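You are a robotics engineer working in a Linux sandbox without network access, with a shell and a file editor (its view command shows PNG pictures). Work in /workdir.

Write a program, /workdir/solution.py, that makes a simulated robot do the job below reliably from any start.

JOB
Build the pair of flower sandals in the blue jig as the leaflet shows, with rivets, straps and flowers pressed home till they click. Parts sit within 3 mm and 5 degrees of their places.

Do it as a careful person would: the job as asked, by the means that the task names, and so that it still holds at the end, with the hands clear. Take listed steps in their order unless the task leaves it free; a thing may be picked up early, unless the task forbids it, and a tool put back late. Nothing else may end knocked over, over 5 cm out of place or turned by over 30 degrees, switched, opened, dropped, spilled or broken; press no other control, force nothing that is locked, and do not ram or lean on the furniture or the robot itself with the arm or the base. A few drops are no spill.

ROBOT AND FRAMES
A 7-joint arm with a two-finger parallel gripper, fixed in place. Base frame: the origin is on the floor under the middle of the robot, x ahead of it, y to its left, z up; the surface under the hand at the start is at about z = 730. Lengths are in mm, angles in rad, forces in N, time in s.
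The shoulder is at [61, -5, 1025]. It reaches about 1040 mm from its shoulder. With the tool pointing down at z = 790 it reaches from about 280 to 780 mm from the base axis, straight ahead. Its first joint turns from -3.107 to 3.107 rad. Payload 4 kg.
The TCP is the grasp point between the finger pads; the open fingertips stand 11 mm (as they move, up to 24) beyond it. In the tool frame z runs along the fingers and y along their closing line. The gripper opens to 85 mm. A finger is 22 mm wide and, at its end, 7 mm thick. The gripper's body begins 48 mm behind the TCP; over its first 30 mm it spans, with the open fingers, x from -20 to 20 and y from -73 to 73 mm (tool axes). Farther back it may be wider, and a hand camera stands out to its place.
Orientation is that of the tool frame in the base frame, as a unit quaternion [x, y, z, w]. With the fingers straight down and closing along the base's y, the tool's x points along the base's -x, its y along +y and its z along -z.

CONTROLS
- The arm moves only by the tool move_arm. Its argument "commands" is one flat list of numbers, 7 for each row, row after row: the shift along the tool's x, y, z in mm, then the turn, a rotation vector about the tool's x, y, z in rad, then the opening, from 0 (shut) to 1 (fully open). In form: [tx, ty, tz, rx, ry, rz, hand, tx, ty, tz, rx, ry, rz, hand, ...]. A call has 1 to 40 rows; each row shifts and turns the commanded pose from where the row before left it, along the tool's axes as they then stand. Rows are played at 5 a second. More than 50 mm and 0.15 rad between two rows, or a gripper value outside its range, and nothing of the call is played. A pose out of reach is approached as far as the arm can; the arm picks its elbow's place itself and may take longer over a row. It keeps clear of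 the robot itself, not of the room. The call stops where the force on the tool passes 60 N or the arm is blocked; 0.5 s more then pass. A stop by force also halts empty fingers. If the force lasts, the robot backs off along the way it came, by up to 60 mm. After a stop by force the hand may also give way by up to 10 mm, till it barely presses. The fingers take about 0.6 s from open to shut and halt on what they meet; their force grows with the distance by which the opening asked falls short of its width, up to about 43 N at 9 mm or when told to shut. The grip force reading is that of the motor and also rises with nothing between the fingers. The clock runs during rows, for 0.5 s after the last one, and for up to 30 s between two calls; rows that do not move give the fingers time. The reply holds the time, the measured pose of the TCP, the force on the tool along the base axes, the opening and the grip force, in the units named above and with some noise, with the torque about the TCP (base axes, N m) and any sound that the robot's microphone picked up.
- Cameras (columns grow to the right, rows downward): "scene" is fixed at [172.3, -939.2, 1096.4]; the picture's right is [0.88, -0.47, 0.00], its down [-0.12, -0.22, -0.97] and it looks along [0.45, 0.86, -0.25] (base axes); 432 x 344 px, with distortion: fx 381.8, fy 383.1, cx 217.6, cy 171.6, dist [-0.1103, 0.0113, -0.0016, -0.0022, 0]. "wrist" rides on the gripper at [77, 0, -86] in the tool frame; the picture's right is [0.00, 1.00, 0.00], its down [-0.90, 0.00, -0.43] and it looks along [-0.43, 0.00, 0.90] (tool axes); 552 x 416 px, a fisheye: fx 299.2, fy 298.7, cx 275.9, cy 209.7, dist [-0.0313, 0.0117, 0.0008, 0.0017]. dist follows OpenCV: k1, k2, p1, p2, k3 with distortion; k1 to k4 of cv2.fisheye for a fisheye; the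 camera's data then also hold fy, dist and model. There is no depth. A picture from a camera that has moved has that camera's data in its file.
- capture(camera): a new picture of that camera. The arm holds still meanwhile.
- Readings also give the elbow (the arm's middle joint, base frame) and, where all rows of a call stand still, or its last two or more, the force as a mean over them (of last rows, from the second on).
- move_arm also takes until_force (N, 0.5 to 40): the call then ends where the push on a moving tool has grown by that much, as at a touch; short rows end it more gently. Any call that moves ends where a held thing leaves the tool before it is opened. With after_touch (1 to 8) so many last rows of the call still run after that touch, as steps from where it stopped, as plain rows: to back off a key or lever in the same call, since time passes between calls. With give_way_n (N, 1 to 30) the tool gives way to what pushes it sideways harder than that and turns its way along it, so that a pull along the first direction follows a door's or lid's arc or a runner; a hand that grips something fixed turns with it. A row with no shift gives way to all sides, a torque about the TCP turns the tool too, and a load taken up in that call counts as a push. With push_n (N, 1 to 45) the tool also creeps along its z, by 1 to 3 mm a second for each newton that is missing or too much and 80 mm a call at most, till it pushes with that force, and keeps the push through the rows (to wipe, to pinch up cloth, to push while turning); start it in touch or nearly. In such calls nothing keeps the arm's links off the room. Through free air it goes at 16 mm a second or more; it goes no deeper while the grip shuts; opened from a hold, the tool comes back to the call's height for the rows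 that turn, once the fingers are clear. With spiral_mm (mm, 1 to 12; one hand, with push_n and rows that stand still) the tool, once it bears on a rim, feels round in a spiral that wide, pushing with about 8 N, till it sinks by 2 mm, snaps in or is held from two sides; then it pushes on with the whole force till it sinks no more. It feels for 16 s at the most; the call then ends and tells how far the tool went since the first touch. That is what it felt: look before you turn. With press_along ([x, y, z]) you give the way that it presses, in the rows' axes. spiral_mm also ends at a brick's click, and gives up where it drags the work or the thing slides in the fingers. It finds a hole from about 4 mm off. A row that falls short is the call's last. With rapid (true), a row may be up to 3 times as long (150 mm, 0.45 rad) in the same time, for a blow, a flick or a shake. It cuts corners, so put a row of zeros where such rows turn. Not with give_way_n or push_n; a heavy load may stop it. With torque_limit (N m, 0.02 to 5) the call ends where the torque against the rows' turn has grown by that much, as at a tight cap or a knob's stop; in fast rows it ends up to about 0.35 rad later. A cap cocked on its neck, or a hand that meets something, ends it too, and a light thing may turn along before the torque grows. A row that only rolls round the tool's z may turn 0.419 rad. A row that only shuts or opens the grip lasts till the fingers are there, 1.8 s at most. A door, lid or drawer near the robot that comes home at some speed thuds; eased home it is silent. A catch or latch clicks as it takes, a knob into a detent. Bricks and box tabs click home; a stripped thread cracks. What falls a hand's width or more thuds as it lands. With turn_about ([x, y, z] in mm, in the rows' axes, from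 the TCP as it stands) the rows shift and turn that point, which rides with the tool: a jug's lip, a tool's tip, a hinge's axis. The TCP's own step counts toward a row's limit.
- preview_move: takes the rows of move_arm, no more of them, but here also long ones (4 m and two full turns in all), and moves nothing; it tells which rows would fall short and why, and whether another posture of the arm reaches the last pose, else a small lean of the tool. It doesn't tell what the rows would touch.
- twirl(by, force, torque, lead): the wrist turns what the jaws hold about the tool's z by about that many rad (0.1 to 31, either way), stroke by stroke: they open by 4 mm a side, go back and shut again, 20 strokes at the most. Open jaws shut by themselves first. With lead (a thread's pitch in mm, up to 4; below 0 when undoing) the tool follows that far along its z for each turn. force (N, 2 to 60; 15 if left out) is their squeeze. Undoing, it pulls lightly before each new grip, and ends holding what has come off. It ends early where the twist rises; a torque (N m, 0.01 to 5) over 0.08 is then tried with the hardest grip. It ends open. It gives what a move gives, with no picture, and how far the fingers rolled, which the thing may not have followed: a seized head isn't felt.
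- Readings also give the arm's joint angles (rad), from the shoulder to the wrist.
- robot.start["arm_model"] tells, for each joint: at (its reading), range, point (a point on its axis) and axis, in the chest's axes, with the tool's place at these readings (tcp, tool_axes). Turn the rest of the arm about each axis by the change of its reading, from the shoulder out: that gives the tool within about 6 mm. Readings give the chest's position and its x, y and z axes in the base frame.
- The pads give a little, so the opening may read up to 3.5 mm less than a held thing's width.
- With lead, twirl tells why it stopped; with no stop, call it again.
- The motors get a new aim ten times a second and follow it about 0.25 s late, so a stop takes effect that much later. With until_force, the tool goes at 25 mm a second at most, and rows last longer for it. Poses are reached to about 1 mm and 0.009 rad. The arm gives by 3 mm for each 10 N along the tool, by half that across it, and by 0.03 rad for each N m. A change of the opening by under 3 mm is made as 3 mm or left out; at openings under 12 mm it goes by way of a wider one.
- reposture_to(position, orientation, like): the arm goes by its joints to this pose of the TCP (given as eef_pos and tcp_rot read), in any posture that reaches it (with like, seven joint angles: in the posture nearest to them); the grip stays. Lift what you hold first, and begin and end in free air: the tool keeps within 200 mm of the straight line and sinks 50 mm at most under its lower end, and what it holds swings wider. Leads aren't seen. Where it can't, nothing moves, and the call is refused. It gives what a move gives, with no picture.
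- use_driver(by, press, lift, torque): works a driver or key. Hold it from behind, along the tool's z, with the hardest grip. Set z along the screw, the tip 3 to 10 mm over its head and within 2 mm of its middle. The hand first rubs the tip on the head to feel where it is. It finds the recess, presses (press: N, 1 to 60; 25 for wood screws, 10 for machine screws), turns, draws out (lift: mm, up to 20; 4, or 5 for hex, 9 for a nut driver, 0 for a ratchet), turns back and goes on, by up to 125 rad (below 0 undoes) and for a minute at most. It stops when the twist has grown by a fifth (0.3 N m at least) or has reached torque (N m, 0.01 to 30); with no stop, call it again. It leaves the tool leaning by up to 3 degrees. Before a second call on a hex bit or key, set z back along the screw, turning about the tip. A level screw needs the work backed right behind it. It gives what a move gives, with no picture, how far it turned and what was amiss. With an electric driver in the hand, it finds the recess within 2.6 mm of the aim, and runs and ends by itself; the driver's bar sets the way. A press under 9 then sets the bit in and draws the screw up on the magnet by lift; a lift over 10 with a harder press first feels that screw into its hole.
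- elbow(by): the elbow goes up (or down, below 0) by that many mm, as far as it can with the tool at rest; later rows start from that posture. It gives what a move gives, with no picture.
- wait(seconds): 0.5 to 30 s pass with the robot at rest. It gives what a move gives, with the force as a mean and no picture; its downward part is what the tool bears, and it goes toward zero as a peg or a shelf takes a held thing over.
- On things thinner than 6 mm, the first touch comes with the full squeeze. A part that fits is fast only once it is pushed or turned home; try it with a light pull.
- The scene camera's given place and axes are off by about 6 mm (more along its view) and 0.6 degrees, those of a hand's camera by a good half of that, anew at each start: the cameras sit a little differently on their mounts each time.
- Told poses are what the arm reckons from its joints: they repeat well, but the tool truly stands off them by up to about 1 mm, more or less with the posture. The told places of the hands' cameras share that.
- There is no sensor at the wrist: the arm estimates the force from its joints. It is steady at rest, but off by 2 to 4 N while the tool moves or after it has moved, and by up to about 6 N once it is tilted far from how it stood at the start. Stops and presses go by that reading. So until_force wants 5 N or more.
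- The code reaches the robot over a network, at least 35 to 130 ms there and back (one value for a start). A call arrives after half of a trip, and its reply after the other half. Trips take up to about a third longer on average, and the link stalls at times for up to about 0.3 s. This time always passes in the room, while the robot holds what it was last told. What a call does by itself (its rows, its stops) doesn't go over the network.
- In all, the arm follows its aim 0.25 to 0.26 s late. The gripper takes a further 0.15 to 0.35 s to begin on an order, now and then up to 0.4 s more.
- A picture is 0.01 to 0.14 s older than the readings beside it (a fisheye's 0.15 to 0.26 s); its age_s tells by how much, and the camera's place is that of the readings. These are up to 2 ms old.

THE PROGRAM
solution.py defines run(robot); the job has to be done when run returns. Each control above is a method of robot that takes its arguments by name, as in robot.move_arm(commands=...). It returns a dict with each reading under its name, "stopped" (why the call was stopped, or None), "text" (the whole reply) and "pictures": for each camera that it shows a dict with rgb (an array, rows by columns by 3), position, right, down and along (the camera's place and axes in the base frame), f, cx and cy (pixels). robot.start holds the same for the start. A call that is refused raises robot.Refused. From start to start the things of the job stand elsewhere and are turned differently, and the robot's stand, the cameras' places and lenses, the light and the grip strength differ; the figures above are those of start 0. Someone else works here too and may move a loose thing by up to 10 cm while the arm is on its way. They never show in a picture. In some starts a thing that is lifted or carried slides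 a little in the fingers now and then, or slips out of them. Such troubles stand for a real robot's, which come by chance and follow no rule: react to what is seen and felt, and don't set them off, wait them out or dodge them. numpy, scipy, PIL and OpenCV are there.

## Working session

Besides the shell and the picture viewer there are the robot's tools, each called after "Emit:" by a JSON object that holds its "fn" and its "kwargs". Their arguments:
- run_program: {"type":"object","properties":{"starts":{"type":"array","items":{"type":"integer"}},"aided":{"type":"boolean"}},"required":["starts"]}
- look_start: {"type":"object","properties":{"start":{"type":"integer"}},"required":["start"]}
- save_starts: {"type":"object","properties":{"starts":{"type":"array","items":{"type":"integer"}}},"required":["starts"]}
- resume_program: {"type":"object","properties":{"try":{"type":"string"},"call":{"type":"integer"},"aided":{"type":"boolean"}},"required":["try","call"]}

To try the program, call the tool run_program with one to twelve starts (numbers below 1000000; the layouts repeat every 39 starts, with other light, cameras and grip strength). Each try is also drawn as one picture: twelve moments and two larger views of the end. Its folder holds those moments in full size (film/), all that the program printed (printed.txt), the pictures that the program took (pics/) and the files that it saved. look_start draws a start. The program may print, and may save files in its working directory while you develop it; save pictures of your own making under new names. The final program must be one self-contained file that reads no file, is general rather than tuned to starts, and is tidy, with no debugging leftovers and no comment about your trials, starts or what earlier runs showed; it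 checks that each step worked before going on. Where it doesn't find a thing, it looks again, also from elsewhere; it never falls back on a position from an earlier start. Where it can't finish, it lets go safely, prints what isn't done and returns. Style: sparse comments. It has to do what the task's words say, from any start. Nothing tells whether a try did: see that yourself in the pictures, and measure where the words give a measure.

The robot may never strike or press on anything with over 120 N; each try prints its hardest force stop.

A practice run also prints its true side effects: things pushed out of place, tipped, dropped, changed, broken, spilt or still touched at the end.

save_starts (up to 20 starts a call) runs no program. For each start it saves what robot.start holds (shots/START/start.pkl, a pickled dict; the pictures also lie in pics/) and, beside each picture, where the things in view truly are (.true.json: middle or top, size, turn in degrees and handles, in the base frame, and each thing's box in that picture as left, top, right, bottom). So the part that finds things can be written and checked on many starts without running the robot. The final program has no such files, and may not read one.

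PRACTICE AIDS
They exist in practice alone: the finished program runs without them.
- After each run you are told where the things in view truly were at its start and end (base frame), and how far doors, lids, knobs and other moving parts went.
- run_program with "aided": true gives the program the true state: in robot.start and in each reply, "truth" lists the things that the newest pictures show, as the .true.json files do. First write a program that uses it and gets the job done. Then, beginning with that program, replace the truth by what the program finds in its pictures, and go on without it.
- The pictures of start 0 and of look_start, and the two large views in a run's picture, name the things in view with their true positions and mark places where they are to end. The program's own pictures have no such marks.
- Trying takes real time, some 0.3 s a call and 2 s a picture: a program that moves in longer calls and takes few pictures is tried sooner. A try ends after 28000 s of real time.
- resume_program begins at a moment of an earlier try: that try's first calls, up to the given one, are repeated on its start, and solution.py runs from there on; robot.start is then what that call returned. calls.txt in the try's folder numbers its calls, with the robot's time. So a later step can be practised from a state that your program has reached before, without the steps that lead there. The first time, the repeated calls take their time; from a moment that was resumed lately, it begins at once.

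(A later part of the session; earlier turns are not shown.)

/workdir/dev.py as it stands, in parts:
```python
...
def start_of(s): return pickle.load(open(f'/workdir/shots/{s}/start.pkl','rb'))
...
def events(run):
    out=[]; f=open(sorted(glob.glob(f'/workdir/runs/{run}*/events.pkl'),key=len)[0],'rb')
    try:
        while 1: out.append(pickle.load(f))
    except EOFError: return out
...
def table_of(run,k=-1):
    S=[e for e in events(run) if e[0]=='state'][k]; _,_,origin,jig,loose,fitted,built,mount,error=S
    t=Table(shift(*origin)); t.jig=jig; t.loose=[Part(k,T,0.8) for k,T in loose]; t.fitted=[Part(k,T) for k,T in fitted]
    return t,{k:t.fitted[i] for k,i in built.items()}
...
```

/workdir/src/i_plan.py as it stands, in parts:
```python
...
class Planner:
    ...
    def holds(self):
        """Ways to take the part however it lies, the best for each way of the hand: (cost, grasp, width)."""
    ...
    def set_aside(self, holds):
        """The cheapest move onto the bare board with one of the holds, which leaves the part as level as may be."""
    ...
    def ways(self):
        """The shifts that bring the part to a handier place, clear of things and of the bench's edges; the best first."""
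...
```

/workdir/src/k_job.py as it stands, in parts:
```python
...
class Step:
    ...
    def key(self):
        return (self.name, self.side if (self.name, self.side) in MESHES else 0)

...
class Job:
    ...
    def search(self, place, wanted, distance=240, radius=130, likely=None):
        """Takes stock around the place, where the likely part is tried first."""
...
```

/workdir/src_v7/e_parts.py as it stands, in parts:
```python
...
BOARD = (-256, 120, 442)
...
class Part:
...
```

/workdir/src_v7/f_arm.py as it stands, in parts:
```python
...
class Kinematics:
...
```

```bash
cd /workdir && cat src/i_plan.py
```

```text
# ---------------------------------------------------------------- grasps and regrasps

WIDE_GAP, TIGHT_GAP = 8.0, 4.0


class Grasps:
    """The ways to hold a part: tool poses in its frame, with their widths and how poor each is."""

    def __init__(self, key):
        kind, points = KINDS[key[0]], MESHES[key].surface[::len(MESHES[key].surface) // 1500 + 1]
        spins = range(0, 360, 30) if kind.turns in (0, 6) else (0,)
        rows = []
        for (x, half, low, high), lean in itertools.product(kind.patches, range(-180, 180, 10 if kind.clicks and len(spins) == 1 else 15)):
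            patch = box_points((x - half, x + half), (0, 0), (low, high), 9)[::-1]
            span = min(high - low, 14)
            for yaw, slide in itertools.product((0, 180), (0, -4, 4, -8, 8)):
                base = shift(x, 0, (low + high) / 2) @ turn(EY, lean) @ hand_pose((slide, 0, 0), yaw)
                on_pad, around = apply(inv(base), patch), apply(inv(base), points)
                for depth in np.arange(on_pad[:, 2].min() + 2.5, on_pad[:, 2].max() + 3, span / 6):
                    covered = np.mean((np.abs(on_pad[:, 0]) < 10.5) & (on_pad[:, 2] < depth) & (on_pad[:, 2] > depth - 36))
                    between = around[(np.abs(around[:, 0]) < 11) & (around[:, 2] < depth) & (around[:, 2] > depth - 38), 1]
                    if covered * (high - low) < 2.4 or len(between) < 10:
                        continue
                    width = kind.width or np.ptp(between) + 0.4
                    offset = shift(0, 0 if kind.width else (between.max() + between.min()) / 2, depth - fingertip(width))
                    if width < 66 and not self.fouls(apply(inv(offset), around), width):
                        poor = 2.5 * max(0, 1 - covered * (high - low) / span) ** 2 + (slide / 10) ** 2 + 0.4 * (x != kind.patches[0][0])
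                        rows += [(turn(EZ, spin) @ base @ offset, width, poor) for spin in spins]
        self.poses, self.widths, self.poor = (np.array(c) for c in zip(*rows))

    @staticmethod
    def fouls(P, width):
        x, y, z = np.abs(P[:, 0]), np.abs(P[:, 1]), P[:, 2]
        return np.any((z < -68) | ((z < -42) & (x < -13 - 0.9 * z)) | ((z < fingertip(width) - 40) & (x < 21) & (y > width / 2 - 7)))


grasps_of = functools.cache(Grasps)


@dataclasses.dataclass
class Move:
    """One pick and put. The target is the part's pose at the end: in the jig if final, else on the board."""
    grasp: np.ndarray
    width: float
    gap: float
    target: np.ndarray
    final: bool = False
    rough: bool = False


def spans(Q, cells, shape):
    """The least and greatest y of the points between the pads, for each place of the fingertips on a 2 mm grid."""
    ends = []
    for sign in (-1, 1):
        most = np.full(shape, -999.0)
        np.maximum.at(most, tuple(cells.T), sign * Q[:, 1])
        ends.append(sign * np.maximum.accumulate(ndimage.maximum_filter1d(most, 11, axis=0), axis=1))
    return ends


def pinches(Q):
    """Where the pads can close on the points Q, given in the tool's axes: rows of x, y, depth, width and cost."""
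    origin = Q[:, [0, 2]].min(0) - (16, 4)
    cells = ((Q[:, [0, 2]] - origin) / 2).astype(int)
    shape = cells.max(0) + (8, 3)
    x, depth = np.meshgrid(*(o + 2 * np.arange(n) + d for o, n, d in zip(origin, shape, (1, 2))), indexing='ij')
    whole, left, right = (spans(Q[m], cells[m], shape) for m in (slice(None), Q[:, 1] < 0, Q[:, 1] >= 0))
    rows = []
    for (low, high), allowed, extra in ((whole, True, 0), *((wall, right[0] - left[1] > 25, 0.5) for wall in (left, right))):
        width = high - low
        change = ndimage.maximum_filter(width, (5, 3)) - ndimage.minimum_filter(width, (5, 3))
        good = allowed & (width > 2.5) & (width < 72) & (change < 6) & (depth < origin[1] + 40)
        cost = extra + change / 4 + np.maximum(width - 38, 0) / 15 + (x / 20) ** 2 + np.maximum(0, 3 - (depth - origin[1] - 4) / 7)
        rows.append(np.stack([x, (low + high) / 2, depth, width, cost], -1)[good])
    return np.vstack(rows)


class Planner:
    REGRASP = 4.0

    def __init__(self, kin, table, part, shunned=()):
        self.kin, self.part, self.room, self.shunned = kin, part, Room(table, part), shunned
        self.grasps = grasps_of(part.key)
        self.poor = self.grasps.poor.copy()
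        for G in shunned:
            self.poor += 3 * (np.abs(self.grasps.poses[:, :3, :3] - G[:3, :3]).max((1, 2)) < 0.1) * (
                np.linalg.norm(self.grasps.poses[:, :3, 3] - G[:3, 3], axis=1) < 10)

    def effort(self, T, among, steepest=68, lift=30):
        """What each grasp costs with the part at T (infinite where it can't be had), and the gap that it leaves."""
        cost, gaps = np.full(len(self.poor), np.inf), np.full(len(self.poor), TIGHT_GAP)
        index = np.flatnonzero(among)
        tools = T @ self.grasps.poses[index]
        pitch, roll = np.degrees(np.arccos(np.clip(-tools[:, 2, 2], -1, 1))), np.abs(tools[:, 2, 1])
        keep = (pitch < steepest) & (roll < 0.36)
        index, tools, extra = index[keep], tools[keep], ((pitch / 50) ** 3 + 8 * roll ** 2)[keep]
        if len(index):
            extra += np.maximum(self.kin.postures(tools)[1], self.kin.postures(shift(z=lift) @ tools)[1])
            keep = np.isfinite(extra)
            index, tools, extra = index[keep], tools[keep], extra[keep]
        for k in range(0, len(index), 300):
            i, t, e = index[k:k + 300], tools[k:k + 300], extra[k:k + 300]
            fits = self.room.hand(t, self.grasps.widths[i], TIGHT_GAP) > 0.7
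            i, t, e = i[fits], t[fits], e[fits]
            roomy = self.room.hand(t, self.grasps.widths[i], WIDE_GAP + 1) > 0.7
            cost[i], gaps[i] = e + 0.8 * ~roomy, np.where(roomy, WIDE_GAP, TIGHT_GAP)
        return cost, gaps

    def into_jig(self, goal, among):
        """The cost of each grasp at the goal, and which of the goal's look-alike poses it takes."""
        kind = self.part.kind
        poses = [goal @ turn(EZ, a) for a in np.linspace(0, 360, kind.turns or 12, endpoint=False)]
        costs = []
        for T in poses:
            tools = T @ self.grasps.poses
            facing = tools[:, :3, 0] @ goal[:3, 0]
            cost = self.effort(shift(z=kind.short) @ T, among & ((facing > 0.4) | (len(poses) < 3)), 33)[0]
            costs.append(cost + 12 * (1 + tools[:, 2, 2]) + 0.7 * (1 - facing))
        return np.min(costs, 0), [poses[k] for k in np.argmin(costs, 0)]

    def stages(self, count):
        mesh, table = self.part.mesh, self.room.table
        for xy in self.room.spots(mesh.radius, (self.part.centre + table.origin) / 2, self.kin.shoulder, count):
            for rest, yaw in itertools.product(self.part.kind.rests, range(0, 360, 30)):
                T = shift(*xy, table.board) @ turn(EZ, yaw) @ grounded(mesh, turn(EY, -rest))
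                if self.room.part(mesh, T) > -0.5:
                    yield T

    def plan(self, goal, direct=True):
        """The first move of the cheapest way to the goal, or None."""
        everything = np.ones(len(self.poor), bool)
        here, gaps = self.effort(self.part.pose, everything)
        here += self.poor
        if not np.isfinite(here).any():
            return None
        last, goals = self.into_jig(goal, everything)
        k = np.argmin(here + last)
        best, move = (here + last)[k] if direct else np.inf, Move(self.grasps.poses[k], self.grasps.widths[k], gaps[k], goals[k], True)
        for count in (2, 6):
            if best < self.REGRASP + 1 or (count > 2 and np.isfinite(best)):
                break
            stages = list(self.stages(count))
            if not stages:
                break
            there = np.array([self.effort(T, everything)[0] for T in stages])
            onward = last
            for _ in range(3):
                value = np.min(there + self.poor + onward, 1) + self.REGRASP
                onward = np.minimum(last, np.min(there + value[:, None], 0))
            total = here + there + value[:, None]
            s, k = np.unravel_index(total.argmin(), total.shape)
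            if total[s, k] < best:
                best, move = total[s, k], Move(self.grasps.poses[k], self.grasps.widths[k], gaps[k], stages[s], False)
        return move if np.isfinite(best) else None

    def holds(self):
        """Ways to take the part however it lies, the best for each way of the hand: (cost, grasp, width)."""
        part = self.part
        P = apply(part.pose, part.mesh.surface[::len(part.mesh.surface) // 4000 + 1])
        found = []
        for yaw, pitch in itertools.product(range(0, 360, 10), (-30, -15, -6, 0, 6, 15, 25, 35, 45, 58)):
            base = hand_pose(part.centre, yaw, pitch)
            Q = apply(inv(base), P)
            rows = pinches(Q)
            rows = rows[np.argsort(rows[:, 4])[:400]]
            if not len(rows):
                continue
            tools = np.array([base @ shift(x, y, depth - fingertip(width)) for x, y, depth, width, _ in rows])
            cost = rows[:, 4] + (pitch / 45) ** 2 + np.maximum(self.kin.postures(tools)[1], self.kin.postures(shift(z=30) @ tools)[1])
            index = np.flatnonzero(np.isfinite(cost))
            index = index[self.room.hand(tools[index], rows[index, 3], TIGHT_GAP) > 0.7]
            for k in sorted(index, key=cost.__getitem__)[:1]:
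                G = inv(part.pose) @ tools[k]
                if not Grasps.fouls(apply(inv(tools[k]), P), max(rows[k, 3], 40)):
                    found.append((cost[k] + 2 * sum(apart(G, S)[1] < 25 for S in self.shunned), G, rows[k, 3]))
        return sorted(found, key=lambda hold: hold[0])[:30]

    def set_aside(self, holds):
        """The cheapest move onto the bare board with one of the holds, which leaves the part as level as may be."""
        part, table = self.part, self.room.table
        w, targets, costs = part.to_rest(), [], []
        for xy in self.room.spots(part.mesh.radius, (part.centre + table.origin) / 2, self.kin.shoulder, 3):
            for share, yaw in itertools.product((1, 0.8, 0.6, 0.4, 0), range(0, 360, 30)):
                targets.append(shift(*xy, table.board) @ grounded(part.mesh, turn(EZ, yaw) @ part.turned(share * w)))
                costs.append(((1 - share) * np.linalg.norm(w) / 0.5) ** 2 - min(self.room.part(part.mesh, targets[-1]), 0))
        best, move = np.inf, None
        for cost, G, width in holds if targets else []:
            tools = np.array(targets) @ G
            drop = np.maximum(0, 0.7 - self.room.hand(tools, width, TIGHT_GAP))
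            tools[:, 2, 3] += drop
            total = cost + np.array(costs) + drop / 4 + 3 * (1 + tools[:, 2, 2]) + self.kin.postures(tools)[1]
            k = total.argmin()
            if total[k] < best:
                best, move = total[k], Move(G, width, TIGHT_GAP, shift(z=drop[k]) @ targets[k], rough=True)
        return move

    def ease(self, P):
        """How handy a place is for a part made of the points P."""
        table = self.room.table
        reach = np.linalg.norm(P[:, :2].mean(0) - self.kin.shoulder[:2])
        return (min(self.free[table.cell(P)].min(), 20) / 8 + table.even_under(P) + table.even_under(P, 15)
                - max(0, reach - 600) / 40 - max(0, 380 - reach) / 30)

    def free(self):
        """The distance to the nearest thing that stands on the bench."""
        return cv2.distanceTransform((self.room.heights - self.room.table.ground < 1).astype(np.uint8), cv2.DIST_L2, 5)

    def ways(self):
        """The shifts that bring the part to a handier place, clear of things and of the bench's edges; the best first."""
        part, table = self.part, self.room.table
        P = apply(part.pose, part.mesh.surface[::len(part.mesh.surface) // 600 + 1])

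        def margins(P):
            x, y, _ = (P - table.origin).T
            return np.array([self.free[table.cell(P)].min() - 5, x.min() - BOARD[0] - 15, BOARD[2] + 75 - abs(y.mean())])

        sunk, on_board = np.min(P[:, 2] - table.ground[table.cell(P)]), table.share_on_board(P)
        least, ways = np.minimum(margins(P), 0) - 0.01, []
        for way in map(bearing, range(0, 360, 15)):
            if np.min(P[:, 2] - table.ground[table.cell(P + 8 * way)]) > sunk - 2.5:
                for length in np.arange(10, 30 + 1.7 * part.mesh.radius, 10):
                    there = P + length * way
                    if np.any(margins(there) < least) or on_board < min(table.share_on_board(there), 0.12):
                        break
                    ways.append((self.ease(there) - self.ease(P) - length / 150, length * way))
        return [way for gain, way in sorted(ways, key=lambda w: -w[0])[:40] if gain > 0.2]

    def touches(self):
        """Poses of the shut fingertips on top of the part, and their costs."""
        part = self.part
        top = apply(part.pose, part.mesh.V)
        top = top[top[:, 2] > top[:, 2].max() - 1]
        points = (apply(part.pose, [(x, 0, LAYER) for x in (-54, -20, 0, 20, 56)]) if part.key[1]
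                  else [top.mean(0), (top.mean(0) + top[top[:, 0].argmin()]) / 2])
        return [(hand_pose(p, yaw, pitch) @ shift(x, 0, -fingertip(0)),
                 (pitch / 30) ** 2 + abs(x) / 10 + np.linalg.norm((p - part.centre)[:2]) / (60 if part.key[1] else 1))
                for p in points for yaw in range(0, 360, 10) for pitch in (-30, -15, -6, 0, 6, 15, 25, 35, 45, 55, 62)
                for x in ((-8, 0, 8) if abs(pitch) < 10 else [11 * np.sign(pitch)])]

    def hooks(self, way, opening):
        """Poses of the fingertips low behind the part, and their costs."""
        table, found = self.room.table, []
        room, start = Room(table), np.r_[self.part.centre[:2], table.ground[table.cell(self.part.centre)] + 2.8]
        for yaw, pitch in itertools.product((0, 15, -15, 30, -30), (0, 12, 24, 34, 44)):
            over = hand_pose(start, heading(-way) + yaw, pitch) @ shift(11, 0, -fingertip(opening))
            tools = np.array([shift(*-d * unit(way)) @ over for d in range(0, 120, 2)])
            clear = ndimage.minimum_filter1d(room.hand(tools, opening, 0), 5) > 1.5
            if clear.any():
                found.append((tools[clear.argmax()], (pitch / 30) ** 2 + (yaw / 20) ** 2))
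        return found

    def pull(self, hooked):
        """A pose of the fingertips behind or on the part, their opening and a way to draw it, or None."""
        opening = 0.45 * self.part.mesh.radius * hooked
        for way in self.ways():
            starts = self.hooks(way, opening) if hooked else self.touches
            if not starts:
                continue
            tools, cost = map(np.array, zip(*starts))
            cost += self.kin.postures(shift(z=15) @ tools)[1] + self.kin.postures(shift(*way) @ tools)[1]
            for share in np.linspace(0, 1, 9):
                index = np.flatnonzero(np.isfinite(cost))
                cost[index[self.room.hand(shift(*share * way) @ tools[index], opening, 0) < 1.5]] = np.inf
            if np.isfinite(cost.min()):
                return tools[cost.argmin()], opening, way
        return None
```

```bash
cd /workdir && cat src/k_job.py | head -300
```

```text
# ---------------------------------------------------------------- the job

class GiveUp(Exception):
    pass


@dataclasses.dataclass
class Step:
    """One part to fit: its seat is given from the part below it, or from the jig if there is none."""
    name: str
    side: int
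    below: str
    seat: tuple
    shunned: list = dataclasses.field(default_factory=list)     # grasps that came to nothing
    pulls: int = 0

    @property
    def key(self):
        return (self.name, self.side if (self.name, self.side) in MESHES else 0)

    def __str__(self):
        return f"{'left' if self.side > 0 else 'right'} {self.name}"


def leaflet():
    """The steps in their order."""
    seats = [('outsole', None, (*POCKET, 0)), ('midsole', 'outsole', (0, 0, LAYER)), ('footbed', 'midsole', (0, 0, LAYER)),
             ('cushion', 'footbed', (-POST, 0, LAYER)), ('rivet', 'footbed', (-POST, 0, LAYER + 4)),
             ('rivet', 'footbed', (POST, 0, LAYER)), *((name, 'footbed', (*slot[:2], 0)) for name, slot in SLOTS.items()),
             ('flower', 'toe strap', (0, 0, 33.4))]
    return [Step(name, side, below, (x, side * y, z)) for name, below, (x, y, z) in seats for side in (1, -1)]


def levelled(T, z):
    return shift(T[0, 3], T[1, 3], z) @ turn(EZ, heading(T[:3, 0]))


def likeliest(stops, sunk):
    """How far aside a hole most likely is, from the offsets and heights at which a part stopped over it."""
    xy = np.array(list(itertools.product(np.linspace(-2.6, 2.6, 27), repeat=2)))
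    belief = np.exp(-0.5 * np.sum((xy / (1.0, 0.8)) ** 2, 1))
    for *offset, height in stops:
        near = np.exp(-0.5 * np.sum((xy - offset) ** 2, 1) / 0.5 ** 2)
        belief *= near if height < sunk else 1 - 0.85 * near
    return xy[belief.argmax()]


class Job:
    def __init__(self, robot):
        self.arm = Pilot(robot)
        self.table = None
        self.built, self.snaps_before = {}, 0

    # ---- looking

    def set_table(self, jig):
        self.table = self.arm.table = Table(jig)

    def find_work(self):
        """Finds the jig, feels its height and calibrates the camera on it."""
        arm = self.arm
        for x, y in ((640, 100), (580, -100), (580, 300), (700, 50), (520, 100)):
            self.set_table(shift(x - 70, y, JIG_TOP))
            arm.asked = arm.OPEN
            seen = find_jig(arm.view((x, y, JIG_TOP - 8), 380), (x - 260, y - 400), (x + 280, y + 400), 3, (0, -6, 6))
            if seen:
                self.set_table(levelled(seen.pose, JIG_TOP))
                place = self.table.origin
                views = [arm.view(place, *way) for way in ((230, 85, 5), (170, 0, -4), (230, -85, 5), (230, 0, 40), (270, 0, 12))]
                top = self.feel_jig()
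                jig = None if top is None else calibrate(arm.lens, views, levelled(seen.pose, top))
                if jig is not None:
                    return self.set_table(jig)
        raise GiveUp('the jig was not found')

    def feel_jig(self):
        arm = self.arm
        for x, side in ((-20, 1), (-20, -1), (20, 1)):
            p = apply(self.table.jig, (x, side * POCKET[1], 0))
            T = hand_pose(p + fingertip(0) * EZ, heading(p - arm.kin.shoulder))
            arm.asked = 0
            arm.travel(shift(z=22) @ T)
            touched = arm.lower(shift(z=-12) @ T, 2) > 2.5
            top = arm.tip[2]
            arm.rise(40)
            if touched and abs(top - p[2]) < 4 + 4 * (x > 0):
                return top
        return None

    def survey(self, distance=290, pitch=12):
        arm, origin = self.arm, self.table.origin
        arm.asked = arm.OPEN
        views = [arm.view(origin + (x, y, -8), distance, 0, pitch) for x, y in (
            (20, 130), (20, 390), (-170, 390), (-170, 130), (-170, -130), (-170, -390), (20, -390), (20, -130))]
        self.table.loose = [part for part in self.table.loose if part.score > 0.58]
        take_stock(self.table, views, origin[:2] - 999, origin[:2] + 999, list(MESHES))

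    def search(self, place, wanted, distance=240, radius=130, likely=None):
        """Takes stock around the place, where the likely part is tried first."""
        arm, table = self.arm, self.table
        arm.asked = arm.OPEN
        place = np.r_[place[:2], table.board + 8]
        side = cross(EZ, unit(place - arm.kin.shoulder)) * radius * 0.4
        views = [arm.view(place + offset, distance, 0, pitch) for offset, pitch in ((side, 5), (0, 32), (-side, 5))]
        if likely in table.loose:
            table.loose.remove(likely)
        known, seen = list(table.loose), likely and refit(table, likely, views)
        if seen and seen.score > (0.55 if table.lies_flat(seen) else 0.62):
            table.loose.insert(0, seen)
        take_stock(table, views, place[:2] - radius, place[:2] + radius, [wanted])
        if seen and table.missing(wanted) and not table.mistaken(seen) and not table.has_twin(seen):
            table.loose.append(seen)
        for part in table.loose:
            if part.key == wanted and part not in known:
                part.pose, part.inspected = (refit(table, part, views) or part).pose, True

    def hunt(self, key):
        """Looks for a part from afar, then place by place from close by; yields after each look."""
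        for distance in (230, 180):
            for farther, pitch in ((60, 12), (10, 25), (110, 0)):
                self.survey(distance + farther, pitch)
                yield True
            for y, x in itertools.product(range(-480, 481, 160), (-230, -80, 70)):
                self.search(self.table.origin + (x, y, 0), key, distance, 110)
                yield True

    def renew(self, part, views):
        """Brings the part's pose up to date from close views."""
        seen = refit(self.table, part, views)
        if seen is None:
            self.table.loose.remove(part)
            self.table.mistakes.append(part)
            raise Trouble('the part is not where it was', part.centre)
        part.pose = seen.pose

    def measure_held(self, view):
        """Brings the held part's pose up to date. Soles swivel in the grip, and anything may slide; False if unclear."""
        part = self.arm.held
        if part.kind.squash:
            part.close_up = CLOSE_UPS[part.key].narrowed(min((view.opening + 0.8) / self.arm.free_width, 1))
        P = apply(part.pose, part.mesh.surface)
        pinched = P[np.argsort(np.maximum(np.abs(P[:, 0]) - 11, P[:, 2] - fingertip(view.opening)))[:200]].mean(0)
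        lever = np.eye(6)
        lever[:3, 3:] = np.cross(part.pose[:3, 3] - pinched, np.eye(3))

        def best_fit(starts, spread, sigmas):
            return max((Fit(part.close_up, nudge(part.pose, lever @ (x, 0, z, 0, ry, rz)), [view], lever * np.square(spread) @ lever.T,
                            sigmas, riding=True) for x, z, ry, rz in starts), key=lambda fit: fit.score)

        fine, coarse = (3, 2, 1.5, 1.2, 1, 1), (6, 4, 3, 2, 1.5, 1.2, 1, 1)
        if part.key[1]:
            fit = best_fit(itertools.product([0], [0], (0, -0.06), (-0.04, 0.04)), [2, 0.7, 0.1, 0.02, 0.08, 0.07], coarse)
        else:
            spread = [0.4, 0.6, 0.25, 0.015, 0.015, 0.15 if part.name == 'flower' else 0.04]
            fit = best_fit([(0, 0, 0, np.radians(spin)) for spin in part.kind.spins], spread, fine)
        if part.mesh.radius > 20 and fit.score < 0.72:
            x, _, z = -view.tool[2, :3]
            slides = [(d * x, d * z, 0, 0) for d in (2.5, 5.5)]
            others = [(0, -4, 0, 0), (5, 0, 0, 0), (-5, 0, 0, 0), (0, 0, 0.2, 0), (0, 0, -0.2, 0)]
            slid = best_fit(slides, [0.7 + 2 * abs(x), 1.2, 2, 0.02, 0.03, 0.04], coarse[1:])
            astray = best_fit(slides + others, [4, 1, 4, 0.03, 0.2, 0.06], coarse)
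            fit, _ = max((fit, 0), (slid, 0.08), (astray, 0.1 if part.key[1] else 0.155), key=lambda pair: pair[0].score - pair[1])
        if fit.score > 0.38:
            part.pose = fit.pose
        return fit.score > (0.45 if part.key[1] else 0.33 * (part.name in SLOTS))

    def measure_work(self, view, step):
        """Brings the jig and the part below the step's seat up to date."""
        arm, table = self.arm, self.table
        held = [(arm.held.mesh, view.tool @ arm.held.pose)] if arm.held else []
        for _ in range(4):
            fit = Fit(JIG, table.jig, [view], [2, 2, 0.6, 0.004, 0.004, 0.02], (5, 3, 2, 1.5, 1.2, 1),
                      screens=held + table.screens(table.jig[:3, 3]))
            if fit.score < 0.4:
                return False
            moved = np.linalg.norm((fit.pose - table.jig)[:2, 3])
            table.move_jig(levelled(fit.pose, (fit.pose[2, 3] + table.origin[2]) / 2))
            if moved < 2:
                break
        below = self.built.get((step.below, step.side))
        if below:
            fit = Fit(below.close_up, below.pose, [view], [0.5, 0.5, 0.3, 0.003, 0.003, 0.008], (2, 1.5, 1.2, 1),
                      screens=held + table.screens(below.centre, below))
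            if fit.score > 0.45 and fit.share > 0.3:
                below.pose = levelled(fit.pose, below.pose[2, 3])
        return True

    def refind_jig(self):
        jig = self.table.jig
        for yaw in (0, 60, -60):
            view = self.arm.view(jig[:3, 3], 300, yaw, 0)
            seen = find_jig(view, jig[:2, 3] - 230, jig[:2, 3] + 230, 3, heading(jig[:3, 0]) + np.arange(-30, 31, 5))
            if seen:
                return self.table.move_jig(levelled(seen.pose, self.table.origin[2]))

    def seat(self, step):
        below = self.built.get((step.below, step.side))
        return (below.pose if below else self.table.jig) @ shift(*step.seat)

    # ---- handling

    def pick(self, part, move, planner):
        """Looks from two sides and takes the part. False if the grasp has to be planned anew."""
        arm = self.arm
        tool = part.pose @ move.grasp
        wider = 3 * (move.rough and planner.room.hand(tool[None], move.width, move.gap + 3)[0] > 0.7)
        arm.asked = min(move.width + 2 * (move.gap + wider), arm.OPEN)
        above = arm.raised([shift(z=30) @ tool], 14)[0]
        aside = arm.raised([above @ shift(x, y) for x, y in ((-55, 0), (-25, 45), (-25, -45), (15, 50), (15, -50), (0, 0))], 16)
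        cost = arm.kin.postures(aside)[1] + 0.3 * np.arange(len(aside)) + (aside[:, 2, 3] - above[2, 3]) / 15
        views = []
        for T in (aside[cost.argmin()], above):
            arm.travel(T, tool)
            views.append(arm.look())
        self.renew(part, views)
        planned, tool = tool, part.pose @ move.grasp
        clear = planner.room.hand(tool[None], move.width, move.gap)[0]
        if clear < -1.2 or apart(planned, tool)[1] > 8 or arm.kin.follow(tool, arm.joints, 0.05) is None:
            return False
        arm.run([shift(z=above[2, 3] - planned[2, 3]) @ tool])
        height = arm.lower(tool, force=6 if tool[2, 2] < -0.9 else 8)
        if height > 3:
            raise Trouble('the fingers met something', part.centre, part)
        if arm.reading['stopped']:
            arm.rise(0.6)
        arm.take(part, move)
        way = self.table.way_out(part)
        if way.any():
            arm.run([shift(z=3) @ arm.aim, shift(*way + 3 * EZ) @ arm.aim], 3, until_force=8)
        arm.rise(14, 7)
        arm.check_hold()
        return True

    def put_aside(self, move):
        """Sets the held part down on the board."""
        arm = self.arm
        tool = move.target @ inv(arm.held.pose)
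        arm.travel(shift(z=14) @ tool, tool)
        if not move.rough and self.measure_held(arm.look()):
            better = move.target @ inv(arm.held.pose)
            if Room(self.table).hand(better[None], arm.opening, TIGHT_GAP)[0] > -3 and arm.kin.follow(better, arm.joints) is not None:
                tool = better
                arm.run([shift(z=10) @ tool])
        arm.lower(shift(z=-8) @ tool, 3, 6 if tool[2, 2] < -0.9 else 8)
        part = arm.release(move.gap + 1)
        part.pose = part.turned(part.to_rest())
        part.pose = shift(*part.centre[:2], self.table.board) @ grounded(part.mesh, part.pose)
        self.table.loose.insert(0, part)

    def put_back(self):
        """Sets the held part down, as it can't be fitted in this hold."""
        arm = self.arm
        planner = Planner(arm.kin, self.table, Part(arm.held.key, arm.tool @ arm.held.pose))
        move = planner.set_aside([(0, inv(arm.held.pose), arm.opening)])
        if move is None:
            raise GiveUp('there is no room to set a part down')
        self.put_aside(move)

    def insert(self, step, move):
        """Brings the held part onto its seat, feeling for the hole from try to try; tells whether it went in."""
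        arm, part = self.arm, self.arm.held
        kind, spin = part.kind, inv(self.seat(step)) @ move.target
        spin[:3, 3] = 0
        halfway, stops = (kind.entry + kind.short) / 2, []
        sunk = halfway - 0.25
        for _ in range(14 if part.mesh.radius < 20 else 6):
            tool = self.seat(step) @ spin @ inv(part.pose)
            arm.travel(shift(z=kind.entry + 8) @ tool, tool)
            view = arm.look()
            if not self.measure_held(view):
                return False
            if not self.measure_work(view, step):
                self.refind_jig()
                continue
            tool = self.seat(step) @ spin @ inv(part.pose)
            if (Room(self.table).hand((shift(z=kind.short) @ tool)[None], arm.free_width, TIGHT_GAP)[0] < -1.2
                    or arm.kin.follow(tool, arm.joints, 0.05) is None):
                return False
            arm.settle(shift(*likeliest(stops, sunk), kind.entry + 2.5) @ tool)
            end = -4 if kind.clicks else kind.short - 0.5
            height = arm.lower(shift(z=end - kind.entry - 2.5) @ arm.aim, 2) + end
            if kind.short + 2 < height < 0.7 * kind.entry:
                height = arm.lower(shift(z=-4 - height) @ arm.aim, 2, 11) - 4
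            if height < sunk:
                return True
            stops.append((*(arm.tool - tool)[:2, 3], height))
            sunk = max(sunk, min(height - 1.2, halfway + 0.3))
            arm.rise(8)
        return False

    def inspect(self, step, part):
        """Looks at the part over its seat and notes its pose. False if it isn't made out."""
        view = self.arm.look()
        self.measure_work(view, step)
        screens = self.table.screens(part.centre, part)
        starts = [shift(z=z) @ part.pose @ turn(EZ, spin) for z in ((-2, 3) if part.key[1] else (0,)) for spin in part.kind.spins]
        spread = [2, 2, 1.5, 0.04, 0.04, 0.15 if part.name == 'flower' else 0.04]
        fit = max((Fit(part.close_up, T, [view], spread, screens=screens) for T in starts), key=lambda fit: fit.score)
        if fit.score > 0.5:
            part.pose = fit.pose
```

```bash
cd /workdir && sed -n 300,480p src/k_job.py; cat src/g_table.py
```

```text
            part.pose = fit.pose
        return fit.score > 0.5

    def press(self, part, seat, force):
        """Presses the part down; False if the fingers didn't meet it."""
        arm, kind = self.arm, part.kind
        level, opening = kind.press
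        high = max(part.misfit(seat)[1], 0)
        hover = high + (24 if kind.clasped else 6)
        ways = np.array(list(itertools.product(range(0, 360, 180 if kind.clasped else 30), (0, 5, -5, 10, -10, 16, -16))))
        tools = np.array([seat @ hand_pose(level * EZ, *way) @ shift(z=-fingertip(opening)) for way in ways])
        cost = (arm.kin.postures(shift(z=-25) @ tools)[1] + arm.kin.postures(shift(z=hover + 12) @ tools)[1] + np.abs(ways[:, 1]) / 4
                + (1 - tools[:, :3, 0] @ arm.tool[:3, 0]) * 2 + 99 * (Room(self.table, part).hand(tools, opening, 0) < 1.5))
        tool = tools[cost.argmin()]
        arm.grip(opening)
        arm.travel(shift(z=hover + 3) @ tool, tool)
        arm.settle(shift(z=hover) @ tool, 0.6, 2)
        idle = arm.force
        if kind.clasped:
            met = arm.lower(shift(z=high - hover) @ arm.aim) < 2 and abs(arm.grip(0) - kind.width) < 3
        else:
            met = -2.5 < arm.lower(shift(z=-7 - hover) @ arm.aim, 2.5) - 7 < high + 3.5
        if met:
            arm.push(force, idle, tool[2, 3] - 7)
        if kind.clasped:
            arm.grip(opening)
        arm.run([shift(z=hover + 19) @ tool], 15)
        return met

    def press_home(self, step, part):
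        """Checks the part that was let go over its seat, and presses it home as needed."""
        arm, clicks = self.arm, part.kind.clicks
        self.table.fitted.append(part)
        home, met = False, True
        for force in (47, 52, 54, None) if clicks else (12, 18, 24, 24, None):
            seen = self.inspect(step, part)
            seat = self.seat(step)
            if not (part.is_over(seat) if seen else clicks and met):
                break
            _, high, tilted, _ = part.misfit(seat)
            down = high < 1.6 and tilted < 3.5
            home = arm.snaps > self.snaps_before or (down and not force) if clicks else down
            if force and not home:
                met = self.press(part, seat, force)
                home = clicks and met and arm.snaps > self.snaps_before
            if home:
                break
            arm.grip(50)
        if not home:
            self.table.fitted.remove(part)
            raise Trouble('the part did not go home', part.centre, part)
        part.pose = levelled(part.pose, seat[2, 3]) if part.key[1] else seat
        self.built[step.name, step.side] = part

    def tighten(self):
        """Presses on the fitted parts again after one was heard to come out."""
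        arm, table = self.arm, self.table
        clicked = [part for part in table.fitted if part.kind.clicks]
        for part in sorted(clicked, key=lambda part: part.kind.clasped):
            if arm.snaps < len(clicked) and table.roofs(part)[table.cell(part.centre)] < part.centre[2] + 3:
                with contextlib.suppress(Trouble):
                    self.press(part, part.pose, 47)
        if arm.snaps < len(clicked):
            print('One part was not heard to click home.')
        arm.snaps = self.snaps_before = max(arm.snaps, len(clicked))

    def drag(self, part, tool, opening, way):
        """Draws the part along, by open fingertips behind it or by shut ones on top of it."""
        arm = self.arm
        arm.asked = opening
        arm.travel(shift(z=18) @ tool, tool)
        arm.settle(shift(z=12) @ tool, 0.6, 2)
        if opening:
            if arm.lower(shift(z=-12) @ arm.aim, 2.5, 7) < 3:
                arm.run([shift(*way) @ arm.aim], 5, until_force=10)
        elif arm.lower(shift(z=-19) @ arm.aim, 2.5, 7) > 1.5:
            arm.run([arm.aim] * 3 + [shift(*way) @ arm.aim], 6, push_n=10, press_along=(-arm.aim[2, :3]).tolist())
        arm.rise(35)
        self.table.loose.remove(part)
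        self.search(part.centre + 0.7 * way, part.key)

    def try_step(self, step, hunt):
        """One try at a step, or one move toward it. True once the part is fitted."""
        arm, table = self.arm, self.table
        self.tighten()
        while not (parts := [p for p in table.loose if p.key == step.key]):
            if not next(hunt, False):
                raise GiveUp(f'no {step.name} was found')
        for part in parts:
            planner = Planner(arm.kin, table, part, step.shunned)
            move = planner.plan(self.seat(step))
            if move:
                break
        else:
            part = parts[0]
            if not part.inspected:
                self.search(part.centre, step.key, 200, 90, part)
                return False
            planner, pull, sole = Planner(arm.kin, table, part, step.shunned), None, bool(part.key[1])
            move = planner.set_aside(planner.holds())
            height = apply(part.pose, part.mesh.V)[:, 2].min() - table.board
            if height < 6:
                hooked = (step.pulls + (sole and height > -3)) % 2
                pull = planner.pull(hooked) or planner.pull(not hooked)
            if pull and (move is None or (sole + len(step.shunned) + step.pulls // 3) % 2):
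                step.pulls += 1
                self.drag(part, *pull)
                return False
            if move is None:
                raise GiveUp(f'the {step.name} is out of reach')
        step.shunned.append(move.grasp)
        if not self.pick(part, move, planner):
            return False
        if not move.final:
            self.put_aside(move)
            step.shunned.pop()
            return False
        self.snaps_before = arm.snaps
        if not self.insert(step, move):
            self.put_back()
            return False
        self.press_home(step, arm.release())
        return True

    def recover(self, step, trouble):
        """Finds the part again. True if it turns out to be fitted."""
        arm, table = self.arm, self.table
        if arm.held:
            self.put_back()
            return False
        arm.grip(min(arm.opening + 8, arm.OPEN))
        arm.rise(40)
        self.search(trouble.place, step.key, likely=trouble.part)
        for part in table.loose:
            if part.key == step.key and part.is_over(self.seat(step)) and not (trouble.part and trouble.part.retried):
                part.retried = True
                table.loose.remove(part)
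                self.press_home(step, part)
                return True
        return False

    def do(self, step):
        seat = self.seat(step)[:3, 3]
        self.table.loose.sort(key=lambda p: np.linalg.norm(p.centre - seat))
        hunt, trouble = self.hunt(step.key), None
        for _ in range(36):
            try:
                if trouble and self.recover(step, trouble):
                    return
                trouble = None
                if self.try_step(step, hunt):
                    return
            except Trouble as new:
                trouble = new
        raise GiveUp(f'the {step} could not be fitted')

    def stand_clear(self):
        arm = self.arm
        if arm.held:
            with contextlib.suppress(Trouble, GiveUp):
                self.put_back()
        if arm.held:
            arm.run([shift(z=self.table.bench - arm.tip[2]) @ arm.aim], 5, until_force=6)
            arm.release()
        arm.rise(60)
        with contextlib.suppress(Trouble):
            arm.travel(arm.home)


def run(robot):
    job, steps = Job(robot), leaflet()
    try:
        job.find_work()
        job.survey()
        while steps:
            job.do(steps[0])
            steps.pop(0)
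        job.tighten()
    except (GiveUp, Trouble) as why:
        print(f"Stopped: {why}. Not done: {', '.join(map(str, steps))}.")
    job.stand_clear()
# ---------------------------------------------------------------- the bench

class Table:
    """The fixed things, the jig and the parts, and the heights that they make up."""
    LOW, HIGH = np.array([-480, -720]), np.array([320, 720])

    def __init__(self, jig):
        self.origin, self.jig = jig[:3, 3].copy(), jig
        self.loose, self.fitted, self.mistakes = [], [], []
        self.board, self.bench = self.origin[2] + BOARD_Z, self.origin[2] + BENCH_Z
        x, y = np.meshgrid(*(np.arange(a, b) for a, b in zip(self.LOW, self.HIGH)), indexing='ij')
        z = np.where((x >= BOARD[0]) & (x <= BOARD[1] + 12) & (abs(y) <= BOARD[2]), BOARD_Z, BENCH_Z)
        self.ground = (z + self.origin[2]).astype(np.float32)
        z[(x >= BOARD[1] - 1) & (z == BOARD_Z)] += 16
        z[(abs(x - BLOCK[0]) < 5) & (abs(abs(y) - BLOCK[1]) < 9)] += 26
        z[np.hypot(x - PEG[0], abs(y) - PEG[1]) < 10.5] += 8
        z[np.hypot(x - PEG[0], abs(y) - PEG[1]) < 4] += 5
        z += np.clip((x - 148) * 3.5, 0, np.where(abs(y) < 380, 330, 70))
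        z[y > 595], z[y < -590] = 500, 0
        self.fixed = (z + self.origin[2]).astype(np.float32)

    def cell(self, P):
        ij = np.clip(P[..., :2] - (self.origin[:2] + self.LOW - 0.5), 0, self.HIGH - self.LOW - 1).astype(np.int32)
        return ij[..., 0], ij[..., 1]

    def paint(self, heights, mesh, T):
        P = apply(T, mesh.surface)
        P = P[np.argsort(P[:, 2])]
        heights[self.cell(P)] = np.maximum(heights[self.cell(P)], P[:, 2])

    def heights(self, base, without=None):
        heights = base.copy()
        self.paint(heights, JIG, self.jig)
        for part in self.loose + self.fitted:
            if part is not without:
                self.paint(heights, part.mesh, part.pose)
        return heights

    def share_on_board(self, P):
        return np.mean(self.ground[self.cell(P)] > self.bench + 1)

    def even_under(self, P, margin=2):
        levels = self.ground[self.cell(P[:, None] + margin * np.vstack([np.eye(3)[:2], -np.eye(3)[:2]]))]
        return np.ptp(levels) < 1

    def lies_flat(self, part, within=0.12):
        return self.even_under(apply(part.pose, part.mesh.V)) and np.linalg.norm(part.to_rest()) < within

    def roofs(self, without=None):
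        """The heights of the fitted parts that may hang over another."""
        heights = np.zeros_like(self.ground)
        for part in self.fitted:
            if part.kind.clicks and part is not without:
                self.paint(heights, part.mesh, part.pose)
        return cv2.dilate(heights, np.ones((5, 5), np.uint8))

    def way_out(self, part):
        """The least level shift after which nothing fitted hangs over the part."""
        roofs, P = self.roofs(), apply(part.pose, part.mesh.V)
        ways = (length * bearing(a) for length in range(0, 46, 3) for a in range(0, 360, 15))
        return next((way for way in ways if np.all(roofs[self.cell(P + way)] < P[:, 2] + 13)), np.zeros(3))

    def screens(self, place, without=None):
        """The parts that may hide something at the place."""
        return [(p.mesh, p.pose) for p in self.loose + self.fitted
                if p is not without and np.linalg.norm(p.centre - place) < p.mesh.radius + 70]

    def move_jig(self, jig):
        for part in self.fitted:
            part.pose = jig @ inv(self.jig) @ part.pose
        self.jig = jig

    def missing(self, key, found=()):
        return sum(p.key == key for p in (*self.loose, *self.fitted, *found)) < KINDS[key[0]].count

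    def has_twin(self, part, found=()):
        return any(p.key == part.key and np.linalg.norm(p.centre - part.centre) < max(9, 0.6 * part.mesh.radius)
                   for p in (*self.loose, *self.fitted, *found))

    def mistaken(self, part):
        """Whether a closer look has too often not found such a part at this place."""
        return sum(p.key == part.key and np.linalg.norm(p.centre - part.centre) < 6 for p in self.mistakes) > (4 if part.score > 0.62 else 1)


@functools.cache
def hand_points():
    """Points on the hand as (place, share of the half width, share of the gap, share of the fingertip), fingers first."""
    def grid(xs, ys, zs):
        return list(itertools.product(xs, ys, zs))

    fingers, body = [], []
    for s in (1, -1):
        for out in (0, 1 / 3, 2 / 3, 1):
            fingers += [(x, s * 7.5 * out, z, s, s * out, 1) for x, _, z in
                        grid((-11, -5.5, 0, 5.5, 11), [0], [0]) + grid((-11, 11), [0], (-5, -11, -18, -25, -32, -39))]
        fingers += [(x, s * y, z, s, s, 1) for x, _, z in grid((-8, -3, 3, 8), [0], (-7, -14, -22, -32)) for y in [min(14, 9.5 - z / 4)]]
        fingers += [(x, s * y, z, s, s, 1) for x, y, z in grid((-14, -7, 0, 7, 14), (0, 7, 14, 21), [-42])]
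        body += [(x, s * y, z, s, s, 1) for x, y, z in grid((-14, 0, 14), (0, 13, 27), [-54])]
        body += [(x, s * y, z, s / 2, s / 2, 0) for x, y, z in grid((-18, 0, 18), (0, 16, 32, 48), (-48, -62, -76))]
    fixed = [(*xy, z) for z in np.arange(-74, -330, -17) for xy in circle(43, n=16)]
    fixed += grid((55, 70, 85, 100), (-16, 0, 16), (-78, -98, -118)) + grid((55, 70, 86), np.linspace(-45, 45, 7), (-142, -160, -178, -196))
    return np.array(fingers + body + [(*p, 0, 0, 0) for p in fixed], np.float32), len(fingers)


class Room:
    """Tests poses of the hand and of parts against the heights."""

    def __init__(self, table, without=None):
        self.table, self.heights = table, table.heights(table.fixed, without)
        self.near = cv2.dilate(self.heights, np.ones((3, 3), np.uint8))
        self.wide = cv2.dilate(self.heights, cv2.getStructuringElement(cv2.MORPH_ELLIPSE, (19, 19)))
        self.broad = cv2.dilate(self.heights, np.ones((85, 85), np.uint8))

    def hand(self, T, width, gap, roomy=False):
        """How high the hand clears things at each pose T, while it closes by gap a side to width."""
        table, n = hand_points()
        width = np.broadcast_to(width, len(T)).astype(np.float32)
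        P = np.repeat(table[None, :, :3], len(T), 0)
        P[..., 1] += width[:, None] / 2 * table[:, 3] + gap * table[:, 4]
        P[..., 2] += fingertip(width)[:, None] * table[:, 5]
        P = P @ T[:, :3, :3].swapaxes(1, 2).astype(np.float32) + T[:, None, :3, 3].astype(np.float32)
        fingers = P[:, :n, 2] - (self.wide if roomy else self.near)[self.table.cell(P[:, :n])]
        return np.minimum(fingers.min(1), (P[:, n:, 2] - self.wide[self.table.cell(P[:, n:])]).min(1) - 4)

    def part(self, mesh, T):
        """How high a part clears things at each pose T."""
        P = mesh.surface[::len(mesh.surface) // 400 + 1] @ T[..., :3, :3].swapaxes(-1, -2) + T[..., None, :3, 3]
        return np.min(P[..., 2] - self.wide[self.table.cell(P)], -1)

    def link(self, P):
        """How high a link of the arm clears things, with its axis through the points P."""
        return np.min(P[:, 2] - self.broad[self.table.cell(P)]) - 55

    def spots(self, radius, near, shoulder, count):
        """Bare places on the board, within easy reach."""
        table = self.table
        bare = cv2.distanceTransform((np.abs(self.heights - table.board) < 0.5).astype(np.uint8), cv2.DIST_L2, 5)[::5, ::5]
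        xy = np.stack(np.meshgrid(*(np.arange(a, b, 5) for a, b in zip(table.LOW, table.HIGH)), indexing='ij'), -1) + table.origin[:2]
        reach = np.linalg.norm(xy - shoulder[:2], axis=2)
        merit = (np.minimum(bare - radius, 55) - 0.03 * np.linalg.norm(xy - near[:2], axis=2)
                 - 0.25 * np.maximum(np.abs(reach - 520) - 40, 0))
        merit[bare < 0.5 * radius + 12] = -np.inf
        found = []
        while len(found) < count and np.isfinite(merit.max()):
            found.append(xy[np.unravel_index(merit.argmax(), merit.shape)])
            merit[np.linalg.norm(xy - found[-1], axis=2) < 90] = -np.inf
        return found
```

```bash
cd /workdir && cat > t41.py <<'E'
from dev import *
import re
kin=Kinematics(start_of(0))
run='031_start26'; d='runs/'+run
L=open(d+'/log.txt').read().split('\n'); E=events(run)
for i,l in enumerate(L):
    if ' DRAG' not in l: continue
    c=int(l.split()[1][1:]); key=eval(re.search(r"\('.*?\)",l).group(0))
    r=[m for x in L[:i] if (m:=re.search(r'refit v(\d+) '+re.escape(str(key)),x))][-1]
    T=[e for e in E if e[0]=='fit' and e[1]=='refit' and e[4][-1]==int(r.group(1)) and e[2]==key][-1][3]
    S=[e for e in E if e[0]=='state']; t,_=table_of(run,max(k for k,s in enumerate(S) if s[1]<=c))
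    p=Part(key,T,0.8); t.loose=[q for q in t.loose if q.key!=key or (not key[1] and np.linalg.norm(q.centre-p.centre)>70)]+[p]
    pl=Planner(kin,t,p)
    print(l, BOARD, (p.centre-t.origin).round()); print(np.round(pl.ways())[:,:2].tolist() if pl.ways() else None)
    print(pl.set_aside(pl.holds()) is not None)
    print('\n'.join(x[:170] for x in L[i-6:i+14]))
E
python3 t41.py
```

```text
1032 c681  DRAG ('heel strap', 0) [695.6 465.8 799.3] yaw 40 pitch 15 [-77.3  20.7   0. ] open 0 (-256, 120, 442) [111. 454. -10.]
[[-69.0, 40.0], [-61.0, 35.0], [-52.0, 30.0], [-28.0, 28.0], [-35.0, 35.0], [-42.0, 42.0], [-49.0, 49.0], [-57.0, 57.0], [-77.0, 21.0], [-20.0, 35.0], [-68.0, 18.0], [-58.0, 16.0], [-25.0, 43.0], [-30.0, 52.0], [-10.0, 39.0], [-13.0, 48.0], [-43.0, 25.0], [-35.0, 20.0], [-80.0, 0.0], [-16.0, 58.0], [-70.0, 0.0], [-60.0, 0.0], [-8.0, 29.0], [-48.0, 13.0], [-50.0, 0.0], [0.0, 40.0], [-21.0, 21.0], [0.0, 30.0], [-26.0, 15.0], [-15.0, 26.0], [0.0, 50.0], [-39.0, 10.0], [-40.0, 0.0], [8.0, 29.0], [-10.0, 17.0], [-29.0, 8.0], [10.0, 39.0], [-5.0, 19.0], [20.0, 35.0], [-30.0, 0.0]]
True
 981 c645 stock v149 ('heel strap', 0) gone [] new [] missing [('heel strap', 0)]
 993 c654 stock v152 ('heel strap', 0) gone [] new [] missing [('heel strap', 0)]
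1009 c663 stock v155 ('heel strap', 0) gone [] new [] missing [('heel strap', 0)]
1021 c672 stock v158 ('heel strap', 0) gone [] new [] missing [('heel strap', 0)]
1032 c681 stock v161 ('heel strap', 0) gone [(('instep strap', 0), array([681., 448., 769.]))] new ["('heel strap', 0) [682. 459. 743.] t70 0.68"] missing [('instep strap
1032 c681   refit v163 ('heel strap', 0) 0.68 [661.4 449.5 744.6] y157.1 t70.2 moved [-0.  -0.  -0.1] [-0.  -0.1 -0. ] 
1032 c681  DRAG ('heel strap', 0) [695.6 465.8 799.3] yaw 40 pitch 15 [-77.3  20.7   0. ] open 0
1042 c685   settle [ 0.4 -0.2 -0.1] [0.1 0.1 0.3]
1044 c686   lower f7 left -0.5  F[-1.  -0.6 -1.2] xy[-0.   0.1] w0.0
1056 c696 stock v164 ('heel strap', 0) gone [] new ["('heel strap', 0) [681. 460. 742.] t63 0.74"] missing [('instep strap', 0)]
1056 c696   refit v166 ('heel strap', 0) 0.74 [662.3 446.6 741.8] y-178.5 t62.8 moved [-0.  -0.  -0.1] [ 0.  -0.2 -0. ] 
1056 c696  DRAG ('heel strap', 0) [696.  460.8 797.9] yaw 40 pitch 15 [-56.6 -56.6   0. ] open 0
1070 c700       ! reposture_to []
1076 c702   settle [0.3 0.2 0.4] [ 0.1 -0.1  0.1]
1078 c703   lower f7 left 0.5  F[ 1.  -0.4 -0.7] xy[0.7 0.6] w0.0
1088 c713 stock v167 ('heel strap', 0) gone [] new ["('heel strap', 0) [678. 459. 741.] t58 0.71"] missing [('instep strap', 0)]
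1088 c713   refit v169 ('heel strap', 0) 0.71 [661.3 443.8 739.3] y-159.0 t58.0 moved [-0.  -0.1  0.1] [-0.2 -0.1 -0.1] 
1088 c713  pick ('heel strap', 0) stage [667.4 461.3 772.3] yaw 46 pitch 13 w39 g8 -> [580.2 215.3 779.3] yaw -90 pitch 20
1097 c719   refit v171 ('heel strap', 0) 0.69 [661.7 443.4 739.7] y-160.4 t58.9 moved [ 0.4 -0.4  0.4] [-1.   0.2 -0.2] 
1101 c721   lower f6 left 0.1  F[ 0.9 -0.4  0.8] xy[0.6 1.6] w53.9
1056 c696  DRAG ('heel strap', 0) [696.  460.8 797.9] yaw 40 pitch 15 [-56.6 -56.6   0. ] open 0 (-256, 120, 442) [110. 454. -11.]
[[-57.0, -57.0], [-40.0, -69.0], [-35.0, -61.0], [-69.0, 40.0], [-61.0, 35.0], [-49.0, -49.0], [-35.0, 35.0], [-42.0, 42.0], [-49.0, 49.0], [-57.0, 57.0], [-77.0, 21.0], [-20.0, 35.0], [-68.0, 18.0], [-25.0, 43.0], [-69.0, -40.0], [-30.0, 52.0], [-77.0, -21.0], [-61.0, -35.0], [-10.0, 39.0], [-13.0, 48.0], [-68.0, -18.0], [-52.0, 30.0], [-43.0, 25.0], [-21.0, -77.0], [-35.0, 20.0], [-80.0, 0.0], [-16.0, 58.0], [-70.0, 0.0], [-28.0, 28.0], [-60.0, 0.0], [-42.0, -42.0], [-18.0, -68.0], [-58.0, -16.0], [-58.0, 16.0], [-50.0, 0.0], [-48.0, 13.0], [0.0, 40.0], [-30.0, -52.0], [0.0, 50.0], [-21.0, 21.0]]
True
1032 c681   refit v163 ('heel strap', 0) 0.68 [661.4 449.5 744.6] y157.1 t70.2 moved [-0.  -0.  -0.1] [-0.  -0.1 -0. ] 
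1032 c681  DRAG ('heel strap', 0) [695.6 465.8 799.3] yaw 40 pitch 15 [-77.3  20.7   0. ] open 0
1042 c685   settle [ 0.4 -0.2 -0.1] [0.1 0.1 0.3]
1044 c686   lower f7 left -0.5  F[-1.  -0.6 -1.2] xy[-0.   0.1] w0.0
1056 c696 stock v164 ('heel strap', 0) gone [] new ["('heel strap', 0) [681. 460. 742.] t63 0.74"] missing [('instep strap', 0)]
1056 c696   refit v166 ('heel strap', 0) 0.74 [662.3 446.6 741.8] y-178.5 t62.8 moved [-0.  -0.  -0.1] [ 0.  -0.2 -0. ] 
1056 c696  DRAG ('heel strap', 0) [696.  460.8 797.9] yaw 40 pitch 15 [-56.6 -56.6   0. ] open 0
1070 c700       ! reposture_to []
1076 c702   settle [0.3 0.2 0.4] [ 0.1 -0.1  0.1]
1078 c703   lower f7 left 0.5  F[ 1.  -0.4 -0.7] xy[0.7 0.6] w0.0
1088 c713 stock v167 ('heel strap', 0) gone [] new ["('heel strap', 0) [678. 459. 741.] t58 0.71"] missing [('instep strap', 0)]
1088 c713   refit v169 ('heel strap', 0) 0.71 [661.3 443.8 739.3] y-159.0 t58.0 moved [-0.  -0.1  0.1] [-0.2 -0.1 -0.1] 
1088 c713  pick ('heel strap', 0) stage [667.4 461.3 772.3] yaw 46 pitch 13 w39 g8 -> [580.2 215.3 779.3] yaw -90 pitch 20
1097 c719   refit v171 ('heel strap', 0) 0.69 [661.7 443.4 739.7] y-160.4 t58.9 moved [ 0.4 -0.4  0.4] [-1.   0.2 -0.2] 
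1101 c721   lower f6 left 0.1  F[ 0.9 -0.4  0.8] xy[0.6 1.6] w53.9
1102 c722   grip 37.4 of 38.6 f19 off [-0.3  0.3  0.1] [ 0.2 -0.2  0.1]
1108 c726   held v172 True 0.66 0.66 0.66 0.66 0.66 0.66 0.66 0.66 [-1.3  0.2 -0.5] [-0.3 -0.7 -0.6] 
1111 c728   lower f6 left 7.7 STOP F[ 1.5 -0.1 -0.9] xy[-0.1  0.4] w37.4
1114 c730  pick ('heel strap', 0) final [580.2 201.5 769.3] yaw 90 pitch 40 w39 g8 -> [537.7 -40.9 806.4] yaw 0 pitch -10
1124 c736   refit v174 ('heel strap', 0) 0.71 [580.7 228.5 743.5] y89.8 t50.0 moved [0.5 0.5 0.1] [ 0.   0.  -0.3] 
```

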